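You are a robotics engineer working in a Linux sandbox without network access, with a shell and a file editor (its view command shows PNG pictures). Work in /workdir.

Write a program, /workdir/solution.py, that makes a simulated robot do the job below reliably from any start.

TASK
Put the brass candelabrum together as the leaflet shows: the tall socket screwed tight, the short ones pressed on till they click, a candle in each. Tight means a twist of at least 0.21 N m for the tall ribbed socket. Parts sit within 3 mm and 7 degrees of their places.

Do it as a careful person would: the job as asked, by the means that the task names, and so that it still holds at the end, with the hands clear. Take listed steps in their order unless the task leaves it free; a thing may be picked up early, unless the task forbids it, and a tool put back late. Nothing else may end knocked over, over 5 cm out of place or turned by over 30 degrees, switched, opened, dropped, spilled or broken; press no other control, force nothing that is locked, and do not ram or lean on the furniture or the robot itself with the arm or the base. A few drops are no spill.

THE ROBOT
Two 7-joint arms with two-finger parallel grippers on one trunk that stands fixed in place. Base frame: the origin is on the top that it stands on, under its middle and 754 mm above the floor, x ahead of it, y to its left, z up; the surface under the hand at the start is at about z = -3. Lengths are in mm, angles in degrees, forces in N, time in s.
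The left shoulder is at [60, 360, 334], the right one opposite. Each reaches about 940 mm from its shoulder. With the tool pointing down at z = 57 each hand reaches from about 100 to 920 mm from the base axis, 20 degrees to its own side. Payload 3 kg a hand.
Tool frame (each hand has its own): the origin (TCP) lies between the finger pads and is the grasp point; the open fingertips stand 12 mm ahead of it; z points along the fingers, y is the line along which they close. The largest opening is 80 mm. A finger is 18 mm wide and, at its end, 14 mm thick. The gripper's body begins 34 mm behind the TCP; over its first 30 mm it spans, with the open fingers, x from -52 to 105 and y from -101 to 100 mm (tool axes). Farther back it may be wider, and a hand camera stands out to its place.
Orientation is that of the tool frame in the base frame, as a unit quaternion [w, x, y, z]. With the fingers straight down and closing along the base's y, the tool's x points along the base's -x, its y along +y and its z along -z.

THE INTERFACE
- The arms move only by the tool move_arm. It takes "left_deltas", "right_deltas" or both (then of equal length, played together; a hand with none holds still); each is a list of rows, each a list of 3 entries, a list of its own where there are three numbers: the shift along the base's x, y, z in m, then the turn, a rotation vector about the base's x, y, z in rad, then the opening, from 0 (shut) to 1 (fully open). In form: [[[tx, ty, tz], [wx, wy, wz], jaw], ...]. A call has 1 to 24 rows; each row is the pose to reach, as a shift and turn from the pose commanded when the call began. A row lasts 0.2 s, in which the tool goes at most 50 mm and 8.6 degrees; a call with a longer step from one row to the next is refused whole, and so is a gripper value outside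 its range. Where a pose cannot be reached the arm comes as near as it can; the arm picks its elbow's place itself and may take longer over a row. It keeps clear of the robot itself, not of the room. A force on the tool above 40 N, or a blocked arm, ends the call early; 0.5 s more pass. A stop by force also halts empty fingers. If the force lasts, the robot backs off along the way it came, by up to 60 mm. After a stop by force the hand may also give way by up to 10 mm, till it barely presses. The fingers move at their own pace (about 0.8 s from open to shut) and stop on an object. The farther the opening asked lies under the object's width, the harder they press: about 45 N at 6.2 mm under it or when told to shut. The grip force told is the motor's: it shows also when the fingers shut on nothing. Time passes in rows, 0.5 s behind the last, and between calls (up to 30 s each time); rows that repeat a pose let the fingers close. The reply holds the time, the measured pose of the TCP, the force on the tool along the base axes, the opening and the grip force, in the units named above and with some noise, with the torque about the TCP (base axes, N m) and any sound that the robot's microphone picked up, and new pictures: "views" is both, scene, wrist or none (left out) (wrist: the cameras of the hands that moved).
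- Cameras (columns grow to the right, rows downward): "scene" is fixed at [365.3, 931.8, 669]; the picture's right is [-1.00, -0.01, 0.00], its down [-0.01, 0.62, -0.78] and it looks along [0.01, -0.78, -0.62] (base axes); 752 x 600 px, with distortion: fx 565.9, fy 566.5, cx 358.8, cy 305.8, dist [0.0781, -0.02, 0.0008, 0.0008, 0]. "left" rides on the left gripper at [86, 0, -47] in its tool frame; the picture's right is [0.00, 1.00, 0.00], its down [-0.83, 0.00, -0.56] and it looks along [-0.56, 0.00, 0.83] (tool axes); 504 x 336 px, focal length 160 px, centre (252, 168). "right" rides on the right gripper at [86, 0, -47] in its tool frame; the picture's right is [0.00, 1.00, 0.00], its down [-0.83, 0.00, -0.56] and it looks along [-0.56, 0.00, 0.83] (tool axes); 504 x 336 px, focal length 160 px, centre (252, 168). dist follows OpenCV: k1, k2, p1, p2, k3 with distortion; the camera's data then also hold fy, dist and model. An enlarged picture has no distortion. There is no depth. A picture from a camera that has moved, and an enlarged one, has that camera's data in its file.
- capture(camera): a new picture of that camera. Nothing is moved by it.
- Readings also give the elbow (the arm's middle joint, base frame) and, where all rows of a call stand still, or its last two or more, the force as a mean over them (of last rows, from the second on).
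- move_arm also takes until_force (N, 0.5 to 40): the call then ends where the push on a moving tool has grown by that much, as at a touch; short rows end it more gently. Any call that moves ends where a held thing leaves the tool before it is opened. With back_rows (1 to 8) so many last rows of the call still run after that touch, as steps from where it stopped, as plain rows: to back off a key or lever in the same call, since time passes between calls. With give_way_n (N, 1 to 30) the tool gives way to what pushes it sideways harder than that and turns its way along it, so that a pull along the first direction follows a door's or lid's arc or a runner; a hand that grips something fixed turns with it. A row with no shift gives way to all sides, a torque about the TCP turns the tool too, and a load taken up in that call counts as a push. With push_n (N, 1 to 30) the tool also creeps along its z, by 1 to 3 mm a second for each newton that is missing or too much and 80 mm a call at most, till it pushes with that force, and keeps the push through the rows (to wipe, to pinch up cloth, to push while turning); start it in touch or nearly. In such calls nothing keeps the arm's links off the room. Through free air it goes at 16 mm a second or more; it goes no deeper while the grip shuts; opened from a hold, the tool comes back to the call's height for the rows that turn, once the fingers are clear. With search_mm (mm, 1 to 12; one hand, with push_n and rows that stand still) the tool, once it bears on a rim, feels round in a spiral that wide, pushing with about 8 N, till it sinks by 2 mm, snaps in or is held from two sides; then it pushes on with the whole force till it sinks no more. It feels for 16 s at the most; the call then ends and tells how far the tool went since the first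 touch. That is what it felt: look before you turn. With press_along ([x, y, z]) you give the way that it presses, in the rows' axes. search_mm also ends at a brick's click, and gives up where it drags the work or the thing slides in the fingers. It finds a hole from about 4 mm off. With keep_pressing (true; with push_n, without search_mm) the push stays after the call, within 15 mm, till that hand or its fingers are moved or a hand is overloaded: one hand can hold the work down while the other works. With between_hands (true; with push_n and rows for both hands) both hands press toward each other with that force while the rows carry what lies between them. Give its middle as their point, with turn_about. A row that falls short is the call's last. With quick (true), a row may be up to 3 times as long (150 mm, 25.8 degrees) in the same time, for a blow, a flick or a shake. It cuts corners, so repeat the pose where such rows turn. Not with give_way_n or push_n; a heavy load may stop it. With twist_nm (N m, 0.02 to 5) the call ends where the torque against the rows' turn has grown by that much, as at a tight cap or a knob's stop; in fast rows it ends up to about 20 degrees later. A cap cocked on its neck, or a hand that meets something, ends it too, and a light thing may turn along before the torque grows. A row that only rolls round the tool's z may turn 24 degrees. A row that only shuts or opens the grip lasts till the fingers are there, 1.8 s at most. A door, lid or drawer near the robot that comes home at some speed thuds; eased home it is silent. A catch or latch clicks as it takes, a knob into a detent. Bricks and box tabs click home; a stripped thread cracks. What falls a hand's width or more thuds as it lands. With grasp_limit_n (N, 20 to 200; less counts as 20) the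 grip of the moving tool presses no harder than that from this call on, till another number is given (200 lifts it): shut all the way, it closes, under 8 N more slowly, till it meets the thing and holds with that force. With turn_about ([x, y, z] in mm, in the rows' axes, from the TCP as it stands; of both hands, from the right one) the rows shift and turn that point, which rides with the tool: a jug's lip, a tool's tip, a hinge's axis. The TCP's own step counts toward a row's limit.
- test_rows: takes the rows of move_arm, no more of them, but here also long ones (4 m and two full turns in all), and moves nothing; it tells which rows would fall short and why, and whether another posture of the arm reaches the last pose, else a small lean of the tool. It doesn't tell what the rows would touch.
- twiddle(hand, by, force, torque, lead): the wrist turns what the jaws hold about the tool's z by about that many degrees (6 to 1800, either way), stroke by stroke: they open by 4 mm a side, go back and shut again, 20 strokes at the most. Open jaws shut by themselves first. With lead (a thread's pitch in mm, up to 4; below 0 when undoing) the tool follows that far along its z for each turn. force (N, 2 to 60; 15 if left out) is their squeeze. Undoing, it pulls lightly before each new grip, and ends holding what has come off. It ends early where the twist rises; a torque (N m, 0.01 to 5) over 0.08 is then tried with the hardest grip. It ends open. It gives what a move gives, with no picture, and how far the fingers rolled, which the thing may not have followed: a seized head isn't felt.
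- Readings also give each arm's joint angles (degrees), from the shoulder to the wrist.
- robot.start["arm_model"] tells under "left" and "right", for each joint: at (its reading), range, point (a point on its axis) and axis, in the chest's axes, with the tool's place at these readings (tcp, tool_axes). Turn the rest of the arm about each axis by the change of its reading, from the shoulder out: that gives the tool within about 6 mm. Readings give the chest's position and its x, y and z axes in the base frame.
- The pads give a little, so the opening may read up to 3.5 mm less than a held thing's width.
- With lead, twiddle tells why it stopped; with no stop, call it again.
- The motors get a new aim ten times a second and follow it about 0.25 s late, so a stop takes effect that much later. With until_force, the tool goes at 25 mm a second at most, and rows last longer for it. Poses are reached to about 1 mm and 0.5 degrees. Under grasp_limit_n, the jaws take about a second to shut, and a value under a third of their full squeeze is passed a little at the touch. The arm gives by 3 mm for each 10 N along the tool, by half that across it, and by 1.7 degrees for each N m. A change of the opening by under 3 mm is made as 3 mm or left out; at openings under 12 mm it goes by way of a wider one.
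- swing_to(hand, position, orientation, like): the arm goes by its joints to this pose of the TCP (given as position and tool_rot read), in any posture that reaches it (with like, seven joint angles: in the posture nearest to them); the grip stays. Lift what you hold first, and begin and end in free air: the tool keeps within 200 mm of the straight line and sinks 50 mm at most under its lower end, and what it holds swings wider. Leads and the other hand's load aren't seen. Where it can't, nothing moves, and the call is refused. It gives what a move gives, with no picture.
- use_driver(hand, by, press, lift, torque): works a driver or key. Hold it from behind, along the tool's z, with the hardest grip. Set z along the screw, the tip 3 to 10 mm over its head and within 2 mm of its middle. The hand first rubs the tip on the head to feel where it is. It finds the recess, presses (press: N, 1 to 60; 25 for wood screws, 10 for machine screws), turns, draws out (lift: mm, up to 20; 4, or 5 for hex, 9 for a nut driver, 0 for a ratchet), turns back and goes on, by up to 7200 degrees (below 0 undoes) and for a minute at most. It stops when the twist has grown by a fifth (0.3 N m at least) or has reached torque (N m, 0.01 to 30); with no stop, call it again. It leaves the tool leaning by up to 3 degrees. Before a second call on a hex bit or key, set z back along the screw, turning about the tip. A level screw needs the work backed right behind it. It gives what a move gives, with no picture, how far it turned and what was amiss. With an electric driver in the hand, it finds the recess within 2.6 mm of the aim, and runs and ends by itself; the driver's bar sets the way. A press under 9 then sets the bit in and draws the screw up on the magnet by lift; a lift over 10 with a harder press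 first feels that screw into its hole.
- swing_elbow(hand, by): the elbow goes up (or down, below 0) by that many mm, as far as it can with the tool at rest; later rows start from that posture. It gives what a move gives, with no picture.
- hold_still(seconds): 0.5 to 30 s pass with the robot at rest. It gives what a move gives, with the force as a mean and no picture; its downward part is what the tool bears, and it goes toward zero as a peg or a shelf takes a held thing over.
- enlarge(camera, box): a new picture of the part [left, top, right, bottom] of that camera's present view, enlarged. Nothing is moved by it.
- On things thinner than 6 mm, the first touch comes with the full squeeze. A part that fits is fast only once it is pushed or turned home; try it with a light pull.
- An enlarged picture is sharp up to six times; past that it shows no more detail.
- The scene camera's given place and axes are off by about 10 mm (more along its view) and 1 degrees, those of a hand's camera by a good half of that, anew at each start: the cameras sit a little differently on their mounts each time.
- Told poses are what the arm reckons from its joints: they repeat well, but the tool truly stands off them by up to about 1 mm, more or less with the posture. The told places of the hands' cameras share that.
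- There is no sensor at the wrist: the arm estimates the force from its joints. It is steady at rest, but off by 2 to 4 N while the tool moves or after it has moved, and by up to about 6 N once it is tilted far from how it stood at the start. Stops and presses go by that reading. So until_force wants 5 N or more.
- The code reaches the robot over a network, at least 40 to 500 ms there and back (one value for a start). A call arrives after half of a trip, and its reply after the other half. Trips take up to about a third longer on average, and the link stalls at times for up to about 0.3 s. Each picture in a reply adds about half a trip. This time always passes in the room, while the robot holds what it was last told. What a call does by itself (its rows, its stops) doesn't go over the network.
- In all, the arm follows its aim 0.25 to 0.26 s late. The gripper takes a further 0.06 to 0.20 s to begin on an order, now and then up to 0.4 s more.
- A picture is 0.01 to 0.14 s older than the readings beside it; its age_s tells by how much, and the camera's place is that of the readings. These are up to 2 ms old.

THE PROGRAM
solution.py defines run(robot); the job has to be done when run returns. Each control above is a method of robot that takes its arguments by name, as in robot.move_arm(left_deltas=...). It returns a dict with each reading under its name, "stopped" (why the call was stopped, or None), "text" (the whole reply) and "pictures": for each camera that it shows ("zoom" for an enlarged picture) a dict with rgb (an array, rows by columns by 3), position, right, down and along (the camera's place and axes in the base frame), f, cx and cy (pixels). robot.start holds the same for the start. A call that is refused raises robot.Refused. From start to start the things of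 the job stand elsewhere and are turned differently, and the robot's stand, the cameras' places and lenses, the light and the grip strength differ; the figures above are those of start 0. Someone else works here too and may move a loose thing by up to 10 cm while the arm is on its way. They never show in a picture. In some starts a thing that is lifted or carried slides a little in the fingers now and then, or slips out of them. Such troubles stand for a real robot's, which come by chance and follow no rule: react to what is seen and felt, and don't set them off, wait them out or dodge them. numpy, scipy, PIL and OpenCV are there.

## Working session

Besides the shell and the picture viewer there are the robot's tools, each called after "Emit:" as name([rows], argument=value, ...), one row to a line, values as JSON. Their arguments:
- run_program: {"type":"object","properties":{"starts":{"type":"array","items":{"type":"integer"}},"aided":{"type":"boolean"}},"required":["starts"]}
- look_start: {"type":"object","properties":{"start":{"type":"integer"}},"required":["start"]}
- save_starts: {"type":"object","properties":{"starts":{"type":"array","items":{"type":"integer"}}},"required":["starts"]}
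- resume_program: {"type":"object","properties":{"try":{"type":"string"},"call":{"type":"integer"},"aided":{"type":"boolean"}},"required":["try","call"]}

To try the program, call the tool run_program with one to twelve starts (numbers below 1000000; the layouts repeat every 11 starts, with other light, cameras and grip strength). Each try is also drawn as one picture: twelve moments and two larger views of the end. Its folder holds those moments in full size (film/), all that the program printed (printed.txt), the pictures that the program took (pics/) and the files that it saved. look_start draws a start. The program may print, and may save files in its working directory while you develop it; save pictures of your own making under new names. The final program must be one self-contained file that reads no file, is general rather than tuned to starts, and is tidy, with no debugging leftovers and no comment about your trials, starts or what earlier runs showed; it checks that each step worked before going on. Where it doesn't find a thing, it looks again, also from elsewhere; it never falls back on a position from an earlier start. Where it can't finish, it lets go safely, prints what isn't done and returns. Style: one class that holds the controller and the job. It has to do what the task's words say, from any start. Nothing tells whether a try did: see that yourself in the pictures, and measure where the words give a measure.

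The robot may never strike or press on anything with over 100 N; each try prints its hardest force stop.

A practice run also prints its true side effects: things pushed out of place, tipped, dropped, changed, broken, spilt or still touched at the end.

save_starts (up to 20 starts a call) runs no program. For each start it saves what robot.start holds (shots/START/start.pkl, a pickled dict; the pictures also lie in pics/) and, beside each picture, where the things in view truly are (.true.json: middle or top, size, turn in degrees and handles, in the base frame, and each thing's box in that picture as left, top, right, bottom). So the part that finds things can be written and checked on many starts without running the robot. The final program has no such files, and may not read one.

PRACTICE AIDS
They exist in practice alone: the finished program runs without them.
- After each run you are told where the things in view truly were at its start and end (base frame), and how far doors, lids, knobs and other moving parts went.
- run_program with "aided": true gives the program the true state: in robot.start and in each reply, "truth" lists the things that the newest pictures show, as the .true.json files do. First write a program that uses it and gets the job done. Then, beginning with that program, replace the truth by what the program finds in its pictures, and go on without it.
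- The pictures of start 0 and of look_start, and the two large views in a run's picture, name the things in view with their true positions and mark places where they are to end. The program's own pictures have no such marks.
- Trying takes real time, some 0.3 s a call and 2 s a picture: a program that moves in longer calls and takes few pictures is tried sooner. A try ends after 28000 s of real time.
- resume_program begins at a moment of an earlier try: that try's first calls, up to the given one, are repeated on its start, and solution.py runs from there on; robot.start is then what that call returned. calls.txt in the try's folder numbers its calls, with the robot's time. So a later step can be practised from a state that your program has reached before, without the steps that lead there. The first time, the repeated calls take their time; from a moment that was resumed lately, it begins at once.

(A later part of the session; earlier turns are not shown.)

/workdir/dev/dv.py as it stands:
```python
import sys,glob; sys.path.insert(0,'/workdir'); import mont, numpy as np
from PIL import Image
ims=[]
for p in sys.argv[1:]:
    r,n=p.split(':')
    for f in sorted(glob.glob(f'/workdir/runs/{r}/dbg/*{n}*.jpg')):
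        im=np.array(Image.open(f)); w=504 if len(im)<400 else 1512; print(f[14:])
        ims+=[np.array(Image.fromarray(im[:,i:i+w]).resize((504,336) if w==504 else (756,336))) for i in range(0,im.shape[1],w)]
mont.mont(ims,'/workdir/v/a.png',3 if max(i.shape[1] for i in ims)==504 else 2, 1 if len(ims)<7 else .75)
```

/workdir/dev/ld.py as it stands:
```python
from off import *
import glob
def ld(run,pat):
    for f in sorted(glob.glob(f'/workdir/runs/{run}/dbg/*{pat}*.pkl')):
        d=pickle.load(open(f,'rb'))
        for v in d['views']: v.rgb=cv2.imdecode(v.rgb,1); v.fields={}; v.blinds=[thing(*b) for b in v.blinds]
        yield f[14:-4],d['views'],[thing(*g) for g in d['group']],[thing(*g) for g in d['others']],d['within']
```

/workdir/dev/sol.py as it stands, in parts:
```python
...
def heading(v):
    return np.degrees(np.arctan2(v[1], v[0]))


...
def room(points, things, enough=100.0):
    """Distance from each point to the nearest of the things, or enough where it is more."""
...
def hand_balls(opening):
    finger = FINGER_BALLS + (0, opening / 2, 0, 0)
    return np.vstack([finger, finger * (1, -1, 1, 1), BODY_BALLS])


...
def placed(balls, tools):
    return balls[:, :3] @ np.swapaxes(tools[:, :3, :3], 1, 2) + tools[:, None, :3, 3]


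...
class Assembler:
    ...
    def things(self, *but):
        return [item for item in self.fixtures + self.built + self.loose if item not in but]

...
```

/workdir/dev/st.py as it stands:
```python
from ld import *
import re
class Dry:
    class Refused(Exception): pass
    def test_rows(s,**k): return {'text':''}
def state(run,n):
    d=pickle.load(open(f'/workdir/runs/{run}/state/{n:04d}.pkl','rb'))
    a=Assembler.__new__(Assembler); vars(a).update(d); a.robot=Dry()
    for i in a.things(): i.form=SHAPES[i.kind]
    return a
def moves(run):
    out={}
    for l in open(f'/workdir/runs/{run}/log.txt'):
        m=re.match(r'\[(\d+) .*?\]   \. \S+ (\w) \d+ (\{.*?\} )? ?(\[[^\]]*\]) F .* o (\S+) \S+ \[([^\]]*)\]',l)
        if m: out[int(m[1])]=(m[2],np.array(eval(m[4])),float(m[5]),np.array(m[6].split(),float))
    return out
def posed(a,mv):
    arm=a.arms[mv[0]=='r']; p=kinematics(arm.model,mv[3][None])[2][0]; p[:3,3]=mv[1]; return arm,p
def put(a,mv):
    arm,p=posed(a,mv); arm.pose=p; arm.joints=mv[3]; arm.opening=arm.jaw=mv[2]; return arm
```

```bash
cd /workdir/dev; python3 - <<'E'
from st import *
a=state('039_start54',161); arm=a.arms[1]
print(arm.pose.round(2))
for o in a.things():
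    if o.kind in ('leaflet room','clutter','rack','tray'): print(o.kind,o.pose[:3,3].round(),round(heading(o.pose[:3,0])), (room(placed(hand_balls(40),arm.pose[None])[0],[o],300)-hand_balls(40)[:,3]).min().round())
import glob
for r in sorted(glob.glob('/workdir/runs/039_*')+glob.glob('/workdir/runs/027_*')):
    f=sorted(glob.glob(r+'/state/*'))
    if f:
        b=state(r.split('/')[-1],int(f[0][-8:-4])); o=[o for o in b.fixtures if o.kind=='leaflet room'][0]; s=int(r.split('start')[1]); print(s,s%11,o.pose[:2,3].round(),round(heading(o.pose[:3,0])),end=' | ')
E
python3 dv.py 039_start54:furniture
```

```text
[[   0.01   -1.      0.02  489.1 ]
 [  -0.96   -0.01    0.28 -382.1 ]
 [  -0.28   -0.02   -0.96  207.2 ]
 [   0.      0.      0.      1.  ]]
clutter [ 497. 1019.   -3.] -14 244.0
clutter [  41. -783.   -4.] -14 75.0
tray [339. 394.  -3.] -14 244.0
tray [ 200. -158.   -3.] -14 244.0
rack [ 297. -182.    7.] -104 244.0
leaflet room [426. -60.  -2.] -18 33.0
22 0 [518. -77.] -22 | 23 1 [497. -35.] -16 | 24 2 [ 480. -128.] -4 | 25 3 [511. -20.] -12 | 26 4 [519.  21.] 1 | 28 6 [516.  12.] 4 | 30 8 [527.  29.] -3 | 31 9 [497.   5.] 0 | 32 10 [425. -60.] -18 | 38 5 [ 470. -142.] -10 | 40 7 [505.   7.] 0 | 44 0 [517. -78.] -22 | 46 2 [490. -29.] -3 | 47 3 [510. -19.] -12 | 48 4 [518. -82.] 1 | 49 5 [ 470. -142.] -10 | 50 6 [516.  12.] 4 | 51 7 [505.   8.] 0 | 52 8 [531.  23.] -3 | 53 9 [495.   7.] 1 | 54 10 [426. -60.] -18 | 039_start54/dbg/0063_001_furniture.jpg
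```

View /workdir/v/a.png

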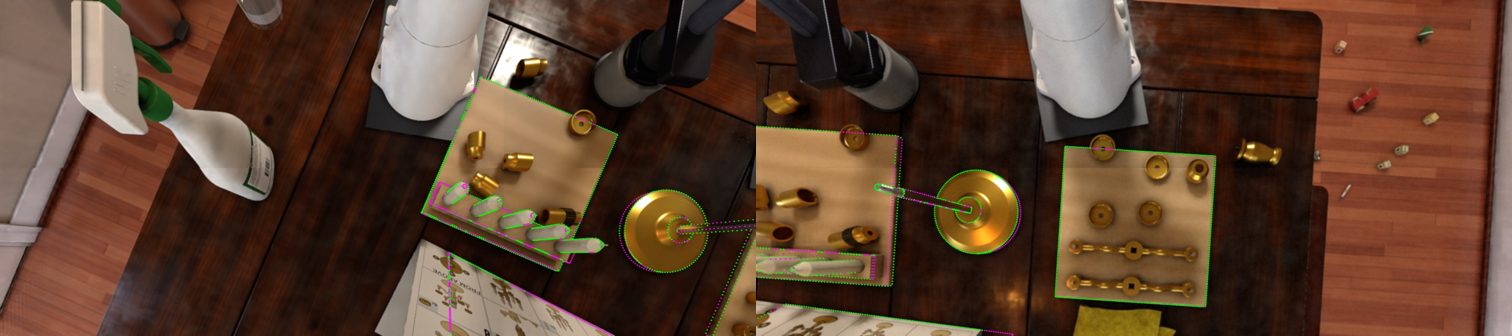

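```bash
cd /workdir; ls; wc -l src/*.py; cat src/a_head.py src/b_shapes.py src/c_vision.py
```

```text
build.py
dev
mont.py
pics
runs
shots
solution.py
src
src_v17
src_v27
src_v39
start0
v
   93 src/a_head.py
  177 src/b_shapes.py
  207 src/c_vision.py
   87 src/d_arms.py
   83 src/e_job.py
  213 src/f_control.py
   51 src/g_seeing.py
   52 src/h_survey.py
  135 src/i_search.py
  266 src/j_hands.py
  337 src/k_job.py
 1701 total
"""Puts the brass candelabrum together with two arms and their hand cameras.

Lengths are in mm, angles in degrees, forces in N; poses are 4 x 4 matrices in the base frame.
"""
from contextlib import suppress
from functools import lru_cache, partial
from itertools import chain, islice, product
from types import SimpleNamespace as Record

import cv2
import numpy as np
from scipy import ndimage
from scipy.spatial.transform import Rotation

cv2.setNumThreads(1)

# ---------------------------------------------------------------------------------- geometry

X, Y, Z = np.eye(3)


def unit(v):
    return v / np.maximum(np.linalg.norm(v, axis=-1, keepdims=True), 1e-9)


def frame(place=(0, 0, 0), axes=np.eye(3)):
    pose = np.eye(4)
    pose[:3, :3], pose[:3, 3] = axes, place
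    return pose


def turn(axis, angle):
    return frame(axes=Rotation.from_rotvec(np.radians(angle) * axis).as_matrix())


def inverse(pose):
    return np.linalg.inv(pose)


def carry(pose, points):
    return points @ pose[:3, :3].T + pose[:3, 3]


def pointing(place, yaw, tilt):
    """A tool pose with the fingers down, turned by yaw and tilted so that its camera rises."""
    return frame(place) @ turn(Z, yaw) @ turn(Y, 180 + tilt)


def shifted(pose, by):
    return frame(by) @ pose


def nudged(pose, twist):
    """The pose after a shift and a turn (rotation vector) about its own origin, in base axes."""
    return frame(pose[:3, 3] + twist[:3], Rotation.from_rotvec(twist[3:]).as_matrix() @ pose[:3, :3])


def twist_between(a, b):
    rotation = Rotation.from_matrix(b[..., :3, :3] @ np.swapaxes(a[..., :3, :3], -1, -2))
    return np.concatenate([b[..., :3, 3] - a[..., :3, 3], rotation.as_rotvec()], -1)


def apart(a, b):
    return np.linalg.norm(a[:3, 3] - b[:3, 3])


def line(a, b, step, angle=4):
    """Poses from a (left out) straight to b, in steps no longer and turns no wider than given."""
    twist = twist_between(a, b)
    count = int(max(np.linalg.norm(twist[:3]) / step, np.degrees(np.linalg.norm(twist[3:])) / angle)) + 1
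    return [nudged(a, twist * (i + 1) / count) for i in range(count)]


def angle_between(a, b):
    return np.degrees(np.arccos(np.clip(np.sum(unit(a) * unit(b), -1), -1, 1)))


def heading(v):
    return np.degrees(np.arctan2(v[1], v[0]))


def spaced(a, b, step):
    """Points from a to b, each in the middle of a piece at most step long."""
    count = max(1, int(np.ceil(np.linalg.norm(np.subtract(b, a)) / step)))
    return a + np.outer((np.arange(count) + 0.5) / count, np.subtract(b, a))


def lattice(reach, step):
    """Offsets in steps that fill a box reaching so far either way along x, y and z."""
    ranges = (np.arange(-int(r / step), int(r / step) + 1) * float(step) for r in reach)
    return np.stack(np.meshgrid(*ranges, indexing="ij"), -1).reshape(-1, 3)


# ------------------------------------------------------------------------------------ shapes
# A thing's own frame stands in the middle of its underside, with z up.


def box(low, high, pose=np.eye(4)):
    low, high = np.array(low, float), np.array(high, float)
    return pose @ frame((low + high) / 2), np.abs(high - low) / 2


def shape(*profiles, at=None, boxes=(), rods=(), lines=()):
    """Turned bodies (radius, height pairs, standing at x = at), boxes, round rods and drawn lines."""
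    lathes = [(x * X, tuple(profile)) for x, profile in zip(at or [0] * len(profiles), profiles)]
    extremes = [o + (s * r, s * r, z) for o, profile in lathes for r, z in profile for s in (-1, 1)]
    extremes += [carry(pose, half * s) for pose, half in boxes for s in product((-1, 1), repeat=3)]
    extremes += [end + s * radius for *ends, radius in rods for end in ends for s in (-1, 1)]
    extremes += [end for ends in lines for end in ends]
    low, high = np.min(extremes, 0), np.max(extremes, 0)
    return Record(lathes=lathes, boxes=boxes, rods=rods, lines=np.array(lines), middle=(low + high) / 2,
                  half=(high - low) / 2, height=high[2], radius=high[1])


TUBE = np.array([(16, 0, 8), (27, 0, 8.5), (41, 0, 21), (48, 0, 23.3), (55, 0, 21), (70, 0, 9), (88, 0, 9)])
SQUARE_HOLE = np.array([(5.3, 5.3, 16), (-5.3, 5.3, 16), (-5.3, -5.3, 16), (5.3, -5.3, 16)])
BOSS = [(0, 2), (11.9, 2), (11.9, 16), (3.9, 16), (3.9, 27), (2.85, 29.5), (0, 29.5)]
NECK = [(0, 13), (4.25, 13), (4.25, 0), (12, 0), (12, 8), (15, 14)]
CANDLE = [(0, 0), (10.35, 0), (10.35, 88), (3, 100), (0, 100)]
RACK_HOLES = (-104, -52, 0, 52, 104)
RACK = box((-130, -20, 20), (130, 20, 23))
SHAPES = {
    "foot": shape([(0, 0), (74.6, 0), (74.6, 9.7), (63, 14), (31, 20), (21.8, 30), (0, 30)],
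                  [(0, 149), (4.9, 149), (3.9, 158), (3.9, 173.3), (3, 175), (0, 175)],
                  boxes=[box((-5, -5, 30), (5, 5, 150))]),
    "column": shape([(7.6, 0), (18.8, 0), (18.8, 5), (12.8, 9), (17.4, 23), (17.4, 35), (10.9, 60.5), (16, 65),
                     (16, 70), (7.6, 70), (7.6, 0)]),
    "arm": shape([(5.3, 0), (16, 0), (16, 16), (5.3, 16)], BOSS, BOSS, at=(0, -100, 100),
                 rods=[(a * (s, 1, 1), b * (s, 1, 1), 4.5) for a, b in zip(TUBE, TUBE[1:]) for s in (-1, 1)],
                 lines=list(zip(SQUARE_HOLE, np.roll(SQUARE_HOLE, 1, 0)))),
    "ball": shape([(7.6, 0), (13, 0), (18.4, 7.4), (18.4, 22.6), (13, 30), (7.6, 30), (7.6, 0)]),
    "pan": shape([(4.45, 0), (22, 0), (22, 9), (20, 9), (20, 3), (4.45, 3), (4.45, 0)]),
    "tall socket": shape(NECK + [(16.6, 14), (16.6, 30), (15, 30), (15, 56), (12.1, 56), (11, 52), (11, 32), (0, 32)]),
    "short socket": shape(NECK + [(15, 40), (12.1, 40), (11, 36), (11, 16), (0, 16)]),
    "candle": shape(CANDLE),
    "tray": shape(boxes=[box((-134.6, -134.6, 0), (134.6, 134.6, 10))]),
    "rack": shape(boxes=[RACK, box((-130, -20, 0), (-120, 20, 20)), box((120, -20, 0), (130, 20, 20))]),
    "full rack": shape(*[CANDLE] * 5, at=RACK_HOLES, boxes=[RACK]),
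    "leaflet": shape(boxes=[box((0, -210, 0), (2, 210, 297), turn(Y, 31))]),
    "leaflet room": shape(boxes=[box((-4, -215, 0), (150, 215, 312), turn(Y, 28.5))]),
    "table": shape(boxes=[box((-500, -1200, -60), (1300, 1200, 0))]),
    "clutter": shape(boxes=[box((-600, -300, 0), (600, 300, 310))]),
    "arm base": shape([(0, 0), (78, 0), (78, 45), (64, 140), (64, 334), (0, 334)],
                      boxes=[box((-155, -97, 0), (15, 97, 25)), box((-155, -82, 0), (0, 82, 60))]),
    "arm guard": shape([(0, 0), (96, 0), (96, 334), (0, 334)]),
    "post": shape([(0, 0), (57, 0), (57, 50), (46, 85), (0, 85)], boxes=[box((-135, -34, 78), (77, 34, 111))],
                  rods=[(107 * Z, 900 * Z - 200 * X, 25)]),
    "finger": shape(boxes=[box((-9.5, 0, -5.5), (9.5, 15, 12)), box((-10.5, 11, -36), (10.5, 27, -20)),
                           box((-10, 3, -32), (10, 12, -7), turn(X, 30)), box((-16, -45, -90), (16, 100, -33))]),
    "finger edges": shape(lines=[((8.8, 0.5, -5.5), (8.8, 8.5, -5.5)), ((-8.8, 0.5, -5.4), (-8.8, 7.5, -5.4)),
                                 ((8.8, 9.1, -5.5), (8.8, 9.4, 7.5)), ((8.7, 14.2, -5.5), (8.7, 14.2, 7.5)),
                                 ((8, 8.1, -5.5), (-8.8, 8.1, -5.5)), ((8.7, 15.6, -5.6), (9.3, 25.4, -22)),
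                                 ((8.7, 8.3, -5.7), (9.3, 17.5, -22.2))]),
}


@lru_cache(None)
def distance_table(profile):
    """Signed distances to a profile, in cells of 0.25 mm that reach 40 mm beyond it."""
    points = np.array(profile, float)
    solid = np.zeros((int(points[:, 1].max() + 80) * 4, int(points[:, 0].max() + 40) * 4), np.uint8)
    cv2.fillPoly(solid, [np.round((points + (0, 40)) * 4).astype(np.int32)], 1)
    outside, inside = (cv2.distanceTransform(m, cv2.DIST_L2, cv2.DIST_MASK_PRECISE) for m in (1 - solid, solid))
    return (outside - np.maximum(inside - 1, 0)) / 4


def rod_distance(points, a, b):
    along = np.clip((points - a) @ (b - a) / max((b - a) @ (b - a), 1e-9), 0, 1)
    return np.linalg.norm(points - a - along[..., None] * (b - a), axis=-1)


def distance(form, points):
    """Signed distance from points (in its own frame) to a shape."""
    nearest = np.full(points.shape[:-1], np.inf)
    for origin, profile in form.lathes:
        table, p = distance_table(profile), points - origin
        out, up = np.hypot(p[..., 0], p[..., 1]) * 4, (p[..., 2] + 40) * 4
        column, row = np.minimum(out, table.shape[1] - 1), np.clip(up, 0, table.shape[0] - 1)
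        beyond = np.hypot(out - column, up - row) / 5
        nearest = np.minimum(nearest, table[(row + 0.5).astype(int), (column + 0.5).astype(int)] + beyond)
    for pose, half in form.boxes:
        out = np.abs((points - pose[:3, 3]) @ pose[:3, :3]) - half
        nearest = np.minimum(nearest, np.linalg.norm(np.maximum(out, 0), axis=-1) + np.minimum(out.max(-1), 0))
    for a, b, radius in form.rods:
        nearest = np.minimum(nearest, rod_distance(points, a, b) - radius)
    return nearest


def lathe_edges(profile, eye, step):
    """Rims and outlines that a turned body may show to an eye, as runs of (points, tangents)."""
    corners = np.array(profile, float)
    along = unit(np.diff(corners, axis=0))
    normals = along[:, ::-1] * (1, -1)
    away, bearing = max(np.hypot(eye[0], eye[1]), 1e-6), np.arctan2(eye[1], eye[0])
    for i, ((r, z), normal) in enumerate(zip(corners, normals)):
        if i or profile[0] == profile[-1]:
            angles = np.linspace(-np.pi, np.pi, max(10, int(2 * np.pi * r / step)), endpoint=False)
            before, after = (n[0] * (away * np.cos(angles) - r) + n[1] * (eye[2] - z) > 0
                             for n in (normals[i - 1], normal))
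            sharp, convex = normals[i - 1] @ normal < 0.77, along[i - 1] @ normal > 0
            if convex:
                angles = angles[before | after if sharp else before ^ after] + bearing
                c, s = np.cos(angles), np.sin(angles)
                yield np.c_[r * c, r * s, z + 0 * c], np.c_[-s, c, 0 * c]
        if normal[0] > 0.05:
            cosine = (r - normal[1] * (eye[2] - z) / normal[0]) / away
            for side in (-1, 1) if abs(cosine) < 1 else ():
                angle = bearing + side * np.arccos(cosine)
                plane = np.array([(np.cos(angle), np.sin(angle), 0), Z])
                yield straight_edge(corners[i] @ plane, corners[i + 1] @ plane, step)


def straight_edge(a, b, step):
    points = spaced(a, b, step)
    return points, np.tile(unit(np.subtract(b, a)), (len(points), 1))


def edges(form, eye, step):
    """Points and tangents of all edges of a shape for an eye, hidden or not, in the shape's frame."""
    runs = [(p + origin, t) for origin, profile in form.lathes for p, t in lathe_edges(profile, eye - origin, step)]
    runs += [straight_edge(a, b, step) for a, b in form.lines]
    for a, b, radius in form.rods:
        aside = radius * unit(np.cross(b - a, eye - a))
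        runs += [straight_edge(a + s * aside, b + s * aside, step) for s in (-1, 1)]
    for (pose, half), axis, signs in product(form.boxes, range(3), product((-1, 1), repeat=2)):
        ends = [carry(pose, half * np.roll((s, *signs), axis)) for s in (-1, 1)]
        if np.max((eye - ends[0]) @ pose[:3, :3] * np.roll((0, *signs), axis)) > 0:
            runs.append(straight_edge(*ends, step))
    return tuple(np.concatenate(part) for part in zip(*runs))


def thing(kind, pose):
    return Record(key=object(), kind=kind, form=SHAPES[kind], pose=pose)


def middle(item):
    return carry(item.pose, item.form.middle)


def room(points, things, enough=100.0):
    """Distance from each point to the nearest of the things, or enough where it is more."""
    flat = points.reshape(-1, 3)
    limit = np.broadcast_to(enough, points.shape[:-1]).ravel()
    nearest = limit.astype(float)
    for item in things:
        centre, extent = middle(item), np.abs(item.pose[:3, :3]) @ item.form.half
        near = np.flatnonzero(np.abs(flat[:, 1] - centre[1]) < extent[1] + limit)
        near = near[(np.abs(flat[near] - centre) - extent).max(1) < limit[near]]
        if len(near):
            nearest[near] = np.minimum(nearest[near], distance(item.form, carry(inverse(item.pose), flat[near])))
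    return nearest.reshape(points.shape[:-1])


def hidden(points, eye, things):
    """Which of the points have one of the things between them and the eye."""
    covered = np.zeros(len(points), bool)
    rays, lengths = unit(eye - points), np.linalg.norm(eye - points, axis=1)
    for item in things:
        start = (points - item.pose[:3, 3]) @ item.pose[:3, :3]
        way = rays @ item.pose[:3, :3] + 1e-9
        low, high = ((item.form.middle + s * item.form.half - start) / way for s in (-1, 1))
        near = np.maximum(np.minimum(low, high).max(1), 1.0)
        far = np.minimum(np.maximum(low, high).min(1), lengths)
        test = np.flatnonzero((far > near) & ~covered)
        if len(test):
            steps = np.linspace(near[test], far[test], 28, axis=1)
            covered[test] = distance(item.form, start[test, None] + steps[..., None] * way[test, None]).min(1) < -0.3
    return covered


# ------------------------------------------------------------------------------------ vision
# A view is a picture with its camera's pose, its lens and the hand that stands in its way.

OPPONENT = np.array([(0.35, 0, 1), (0.45, 0.8, -1), (0.2, -0.8, 0)], np.float32)
SAMPLES = np.linspace(-1, 1, 33)
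NARROWING = np.linspace(0.3, 0, 7)


def project(view, points):
    """Column and row of each point, and whether it falls into the picture."""
    local = (points - view.pose[:3, 3]) @ view.pose[:3, :3]
    scale = view.f / np.maximum(local[..., 2], 1.0)
    u, v = view.cx - 0.5 + local[..., 0] * scale, view.cy - 0.5 + local[..., 1] * scale
    rows, columns = view.rgb.shape[:2]
    return u, v, (local[..., 2] > 20) & (u > 1) & (u < columns - 2) & (v > 1) & (v < rows - 2)


def colours(view, points):
    u, v, _ = project(view, points)
    maps = (m.reshape(len(m), -1).astype(np.float32) for m in (u, v))
    found = cv2.remap(view.rgb, *maps, cv2.INTER_LINEAR, borderMode=cv2.BORDER_REPLICATE)
    return found.reshape(points.shape).astype(np.float32)


def visible_edges(item, view, others, step, within=None):
    """Points, tangents and normals of the edges that a view shows of a thing, within (centre, radius)."""
    eye = view.pose[:3, 3]
    points, tangents = edges(item.form, carry(inverse(item.pose), eye), step)
    points, tangents = carry(item.pose, points), tangents @ item.pose[:3, :3].T
    keep = project(view, points)[2]
    if within is not None:
        keep &= np.linalg.norm(points - within[0], axis=1) < within[1]
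    keep[keep] = ~hidden(points[keep], eye, [item] + [o for o in list(others) + view.blinds if o is not item])
    return points[keep], tangents[keep], unit(np.cross(points[keep] - eye, tangents[keep]))


def edge_field(view, shrink):
    """The steps in a shrunk picture as complex numbers: their strength and twice their direction."""
    if shrink not in view.fields:
        small = cv2.resize(view.rgb, None, fx=1 / shrink, fy=1 / shrink, interpolation=cv2.INTER_AREA) @ OPPONENT
        squared = ((cv2.Scharr(small, -1, 1, 0) + 1j * cv2.Scharr(small, -1, 0, 1)) ** 2).sum(2) / 256
        faint = (0.06 * (small[..., 0] + 15)) ** 2 + 9 * np.percentile(np.abs(squared), 20)
        view.fields[shrink] = np.pad(squared / (np.abs(squared) + faint), (0, 1)).astype(np.complex64)
    return view.fields[shrink]


def match(group, views, others, offsets, grain):
    """For each offset of a group of things, how well its edges run along steps about grain mm wide."""
    total, count = np.zeros(len(offsets)), 10
    for item, view in product(group, views):
        step = max(2 * grain, np.linalg.norm(item.form.half) / 20)
        points, _, normals = visible_edges(item, view, others, step)
        if len(points):
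            shrink = max(1, round(grain * view.f / np.mean((points - view.pose[:3, 3]) @ view.pose[:3, 2])))
            across = np.exp(-2j * np.arctan2(normals @ view.pose[:3, 1], normals @ view.pose[:3, 0]))
            for some in np.array_split(np.arange(len(offsets)), 1 + len(offsets) * len(points) // 100000):
                u, v, inside = project(view, points + offsets[some, None])
                rows, columns = ((w * inside / shrink).astype(int) for w in (v + 0.5, u + 0.5))
                total[some] += (edge_field(view, shrink)[rows, columns] * inside @ across).real
            count += len(points)
    return total / count


def best_matches(guesses, views, others, offsets, grain):
    """The guessed things, each at its best offset, from the best match down."""
    for item in guesses:
        scores = match([item], views, others, offsets, grain)
        item.pose, item.score = shifted(item.pose, offsets[scores.argmax()]), scores.max()
    return sorted(guesses, key=lambda item: -item.score)


def scan_edges(item, view, others, reach, within=None):
    """Looks across each visible edge of a thing for steps in the picture, up to reach mm either way.

    Gives the edge points, their normals and pixel sizes, and the offsets and strengths of the steps.
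    """
    eye = view.pose[:3, 3]
    focus, size = within or (middle(item), np.linalg.norm(item.form.half))
    step = max(3.5 * np.linalg.norm(focus - eye) / view.f, min(size / 22, 2.5))
    points, tangents, normals = visible_edges(item, view, others, step, within)
    if len(points) < 6:
        return None
    pixel = (points - eye) @ view.pose[:3, 2] / view.f
    offsets = np.maximum(1.15 * reach, 9 * pixel)[:, None] * SAMPLES
    across = points[:, None] + offsets[..., None] * normals[:, None]
    slide = (1.5 * pixel[:, None] * tangents)[:, None]
    shades = sum(colours(view, across + k * slide) for k in (-1, 0, 1)) @ OPPONENT / 3
    change = np.linalg.norm(shades[:, 4:] + shades[:, 3:-1] - shades[:, 1:-3] - shades[:, :-4], axis=2) / 2
    faint = np.hypot(0.04 * (shades[..., 0].mean(1, keepdims=True) + 15), 3 * np.percentile(change, 20))
    left, here, right = change[:, :-2], change[:, 1:-1], change[:, 2:]
    strength = np.where((here >= left) & (here > right), here ** 3 / (here ** 3 + faint ** 3), 0)
    fraction = np.clip((right - left) / np.maximum(2 * (2 * here - left - right), 1e-6), -0.5, 0.5)
    places = offsets[:, 3:-3] + fraction * (offsets[:, 1:2] - offsets[:, :1])
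    best = np.argsort(-strength, axis=1)[:, :4]
    return Record(points=points, normals=normals, pixel=pixel, places=np.take_along_axis(places, best, 1),
                  strength=np.take_along_axis(strength, best, 1))


def joined(scans):
    return Record(**{key: np.concatenate([vars(scan)[key] for scan in scans]) for key in vars(scans[0])})


def slopes(scan, origin):
    """How far each edge point moves along its normal for a twist about origin."""
    return np.c_[scan.normals, np.cross(scan.points - origin, scan.normals)]


def support(scan, moved=0.0, width=None):
    """For each edge point, how well a step in the picture bears it out (0 to 1)."""
    width = np.hypot(0.8 * scan.pixel, 0.25)[:, None] if width is None else width
    miss = (scan.places - np.asarray(moved)[..., None]) / width
    return (scan.strength * np.exp(-miss ** 2 / 2)).max(-1)


def settle(scan, jacobian, spread, change, drift, widths):
    """The change of the unknowns that lays the edges on the steps; drift + change is held within spread."""
    for width in widths:
        blur = np.hypot(np.hypot(0.7 * scan.pixel, 0.15), width)[:, None]
        miss = scan.places - (jacobian @ change)[:, None]
        weights = scan.strength * np.exp(-(miss / blur) ** 2 / 2)
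        weights /= (weights.sum(1, keepdims=True) + 0.15) * 4 * blur ** 2
        scaled = jacobian * spread
        normal = (scaled.T * weights.sum(1)) @ scaled + np.eye(len(spread))
        change = spread * np.linalg.solve(normal, scaled.T @ (weights * scan.places).sum(1) - drift / spread)
    return change


def fit(group, views, others=(), reach=(3.0, 1.0), shift=(5, 5, 5), tilt=(0, 0, 0), within=None):
    """Moves a group of things as one, so that its edges lie on those in the views.

    shift (mm) and tilt (degrees) are how far off it may be along and about the base axes.
    Returns the share of its edges that the pictures bear out.
    """
    spread = np.maximum(np.r_[shift, np.radians(tilt)], 1e-6)
    drift, score = np.zeros(6), 0.0
    for far in reach:
        scans = [scan_edges(item, view, list(others) + list(group), far, within) for item in group for view in views]
        scans = [scan for scan in scans if scan]
        if not scans:
            return 0.0
        scan, origin = joined(scans), middle(group[0]) if within is None else within[0]
        jacobian, change = slopes(scan, origin), np.zeros(6)
        if far == reach[0] and len(reach) > 1:
            grid = lattice(np.minimum(0.75 * far, 2 * spread[:3]), far / 4)
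            some = Record(**{key: value[::1 + len(jacobian) // 250] for key, value in vars(scan).items()})
            change[:3] = grid[np.argmax(support(some, grid @ some.normals.T, far / 6).mean(1)
                                        - 0.01 * np.sum((grid / spread[:3]) ** 2, axis=1))]
        change = settle(scan, jacobian, spread, change, drift, far * NARROWING)
        motion = nudged(frame(origin), change) @ frame(-origin)
        for item in group:
            item.pose = motion @ item.pose
        drift += change
        score = support(scan, jacobian @ change).mean()
    return score


def align(wide, near, things, reach):
    """Adjusts the cameras' mounts, the wide views and the standing things till all edges lie on the pictures'.

    near holds one view for each hand, which shows the edges of its fingers.
    """
    names = [view.arm.name for view in near]
    spread = [(4, 4, 4, 1, 1, 1)] * len(near) + [(0.3, 0.3, 0.3, 0.06, 0.06, 0.06)] * len(wide)
    spread = np.ravel(np.array(spread + [(8, 8, 5, 0.1, 0.1, 3)] * len(things)) * np.repeat((1, np.pi / 180), 3))
    drift = np.zeros_like(spread)
    for far in reach:
        scans, rows = [], []
        for v, view in enumerate(near + wide):
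            for t, item in enumerate(view.marks if v < len(near) else things, len(near + wide)):
                scan = scan_edges(item, view, things, far / 4 if v < len(near) else far)
                if scan:
                    row = np.zeros((len(scan.points), len(spread) // 6, 6))
                    camera = -(slopes(scan, view.pose[:3, 3]).reshape(-1, 2, 3) @ view.pose[:3, :3]).reshape(-1, 6)
                    row[:, names.index(view.arm.name)] = camera
                    if v >= len(near):
                        row[:, v], row[:, t] = camera, slopes(scan, item.pose[:3, 3])
                    scans.append(scan)
                    rows.append(row.reshape(len(row), -1))
        change = settle(joined(scans), np.vstack(rows), spread, 0 * drift, drift, far * NARROWING)
        drift += change
        twists = change.reshape(-1, 6)
        for view, twist in zip(near, twists):
            view.arm.mount = view.arm.mount @ nudged(np.eye(4), twist)
            view.pose = view.told @ view.arm.mount
        for view, twist in zip(wide, twists[len(near):]):
            view.pose = view.pose @ nudged(np.eye(4), twist + twists[names.index(view.arm.name)])
        for item, twist in zip(things, twists[len(near + wide):]):
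            item.pose = nudged(item.pose, twist)


def blobs(views, grid, screens, white):
    """Places on a grid (3 mm cells) where the views agree on a small brass or white patch, the plainest first."""
    total, count = np.zeros((2, *grid.shape[:2]))
    for view in views:
        seen = project(view, grid)[2]
        seen[seen] = ~hidden(grid[seen], view.pose[:3, 3], screens + view.blinds)
        red, green, blue = np.moveaxis(colours(view, grid), 2, 0)
        brass = (green - blue) / (green + blue + 25) - np.maximum((red - green) / (red + green + 10) - 0.25, 0)
        total += seen * (1.5 * blue / (blue + 120) if white else brass)
        count += seen
    tint = ndimage.gaussian_filter(total / np.maximum(count, 1), 2.5)
    tint /= np.maximum(ndimage.gaussian_filter(np.minimum(count, 1), 2.5), 0.7)
    tint -= ndimage.grey_opening(tint, 21)
    peaks = np.argwhere((tint == ndimage.maximum_filter(tint, 7)) & (tint > 0.04))
    return sorted(((tint[i, j], grid[i, j]) for i, j in peaks), key=lambda peak: -peak[0])
```

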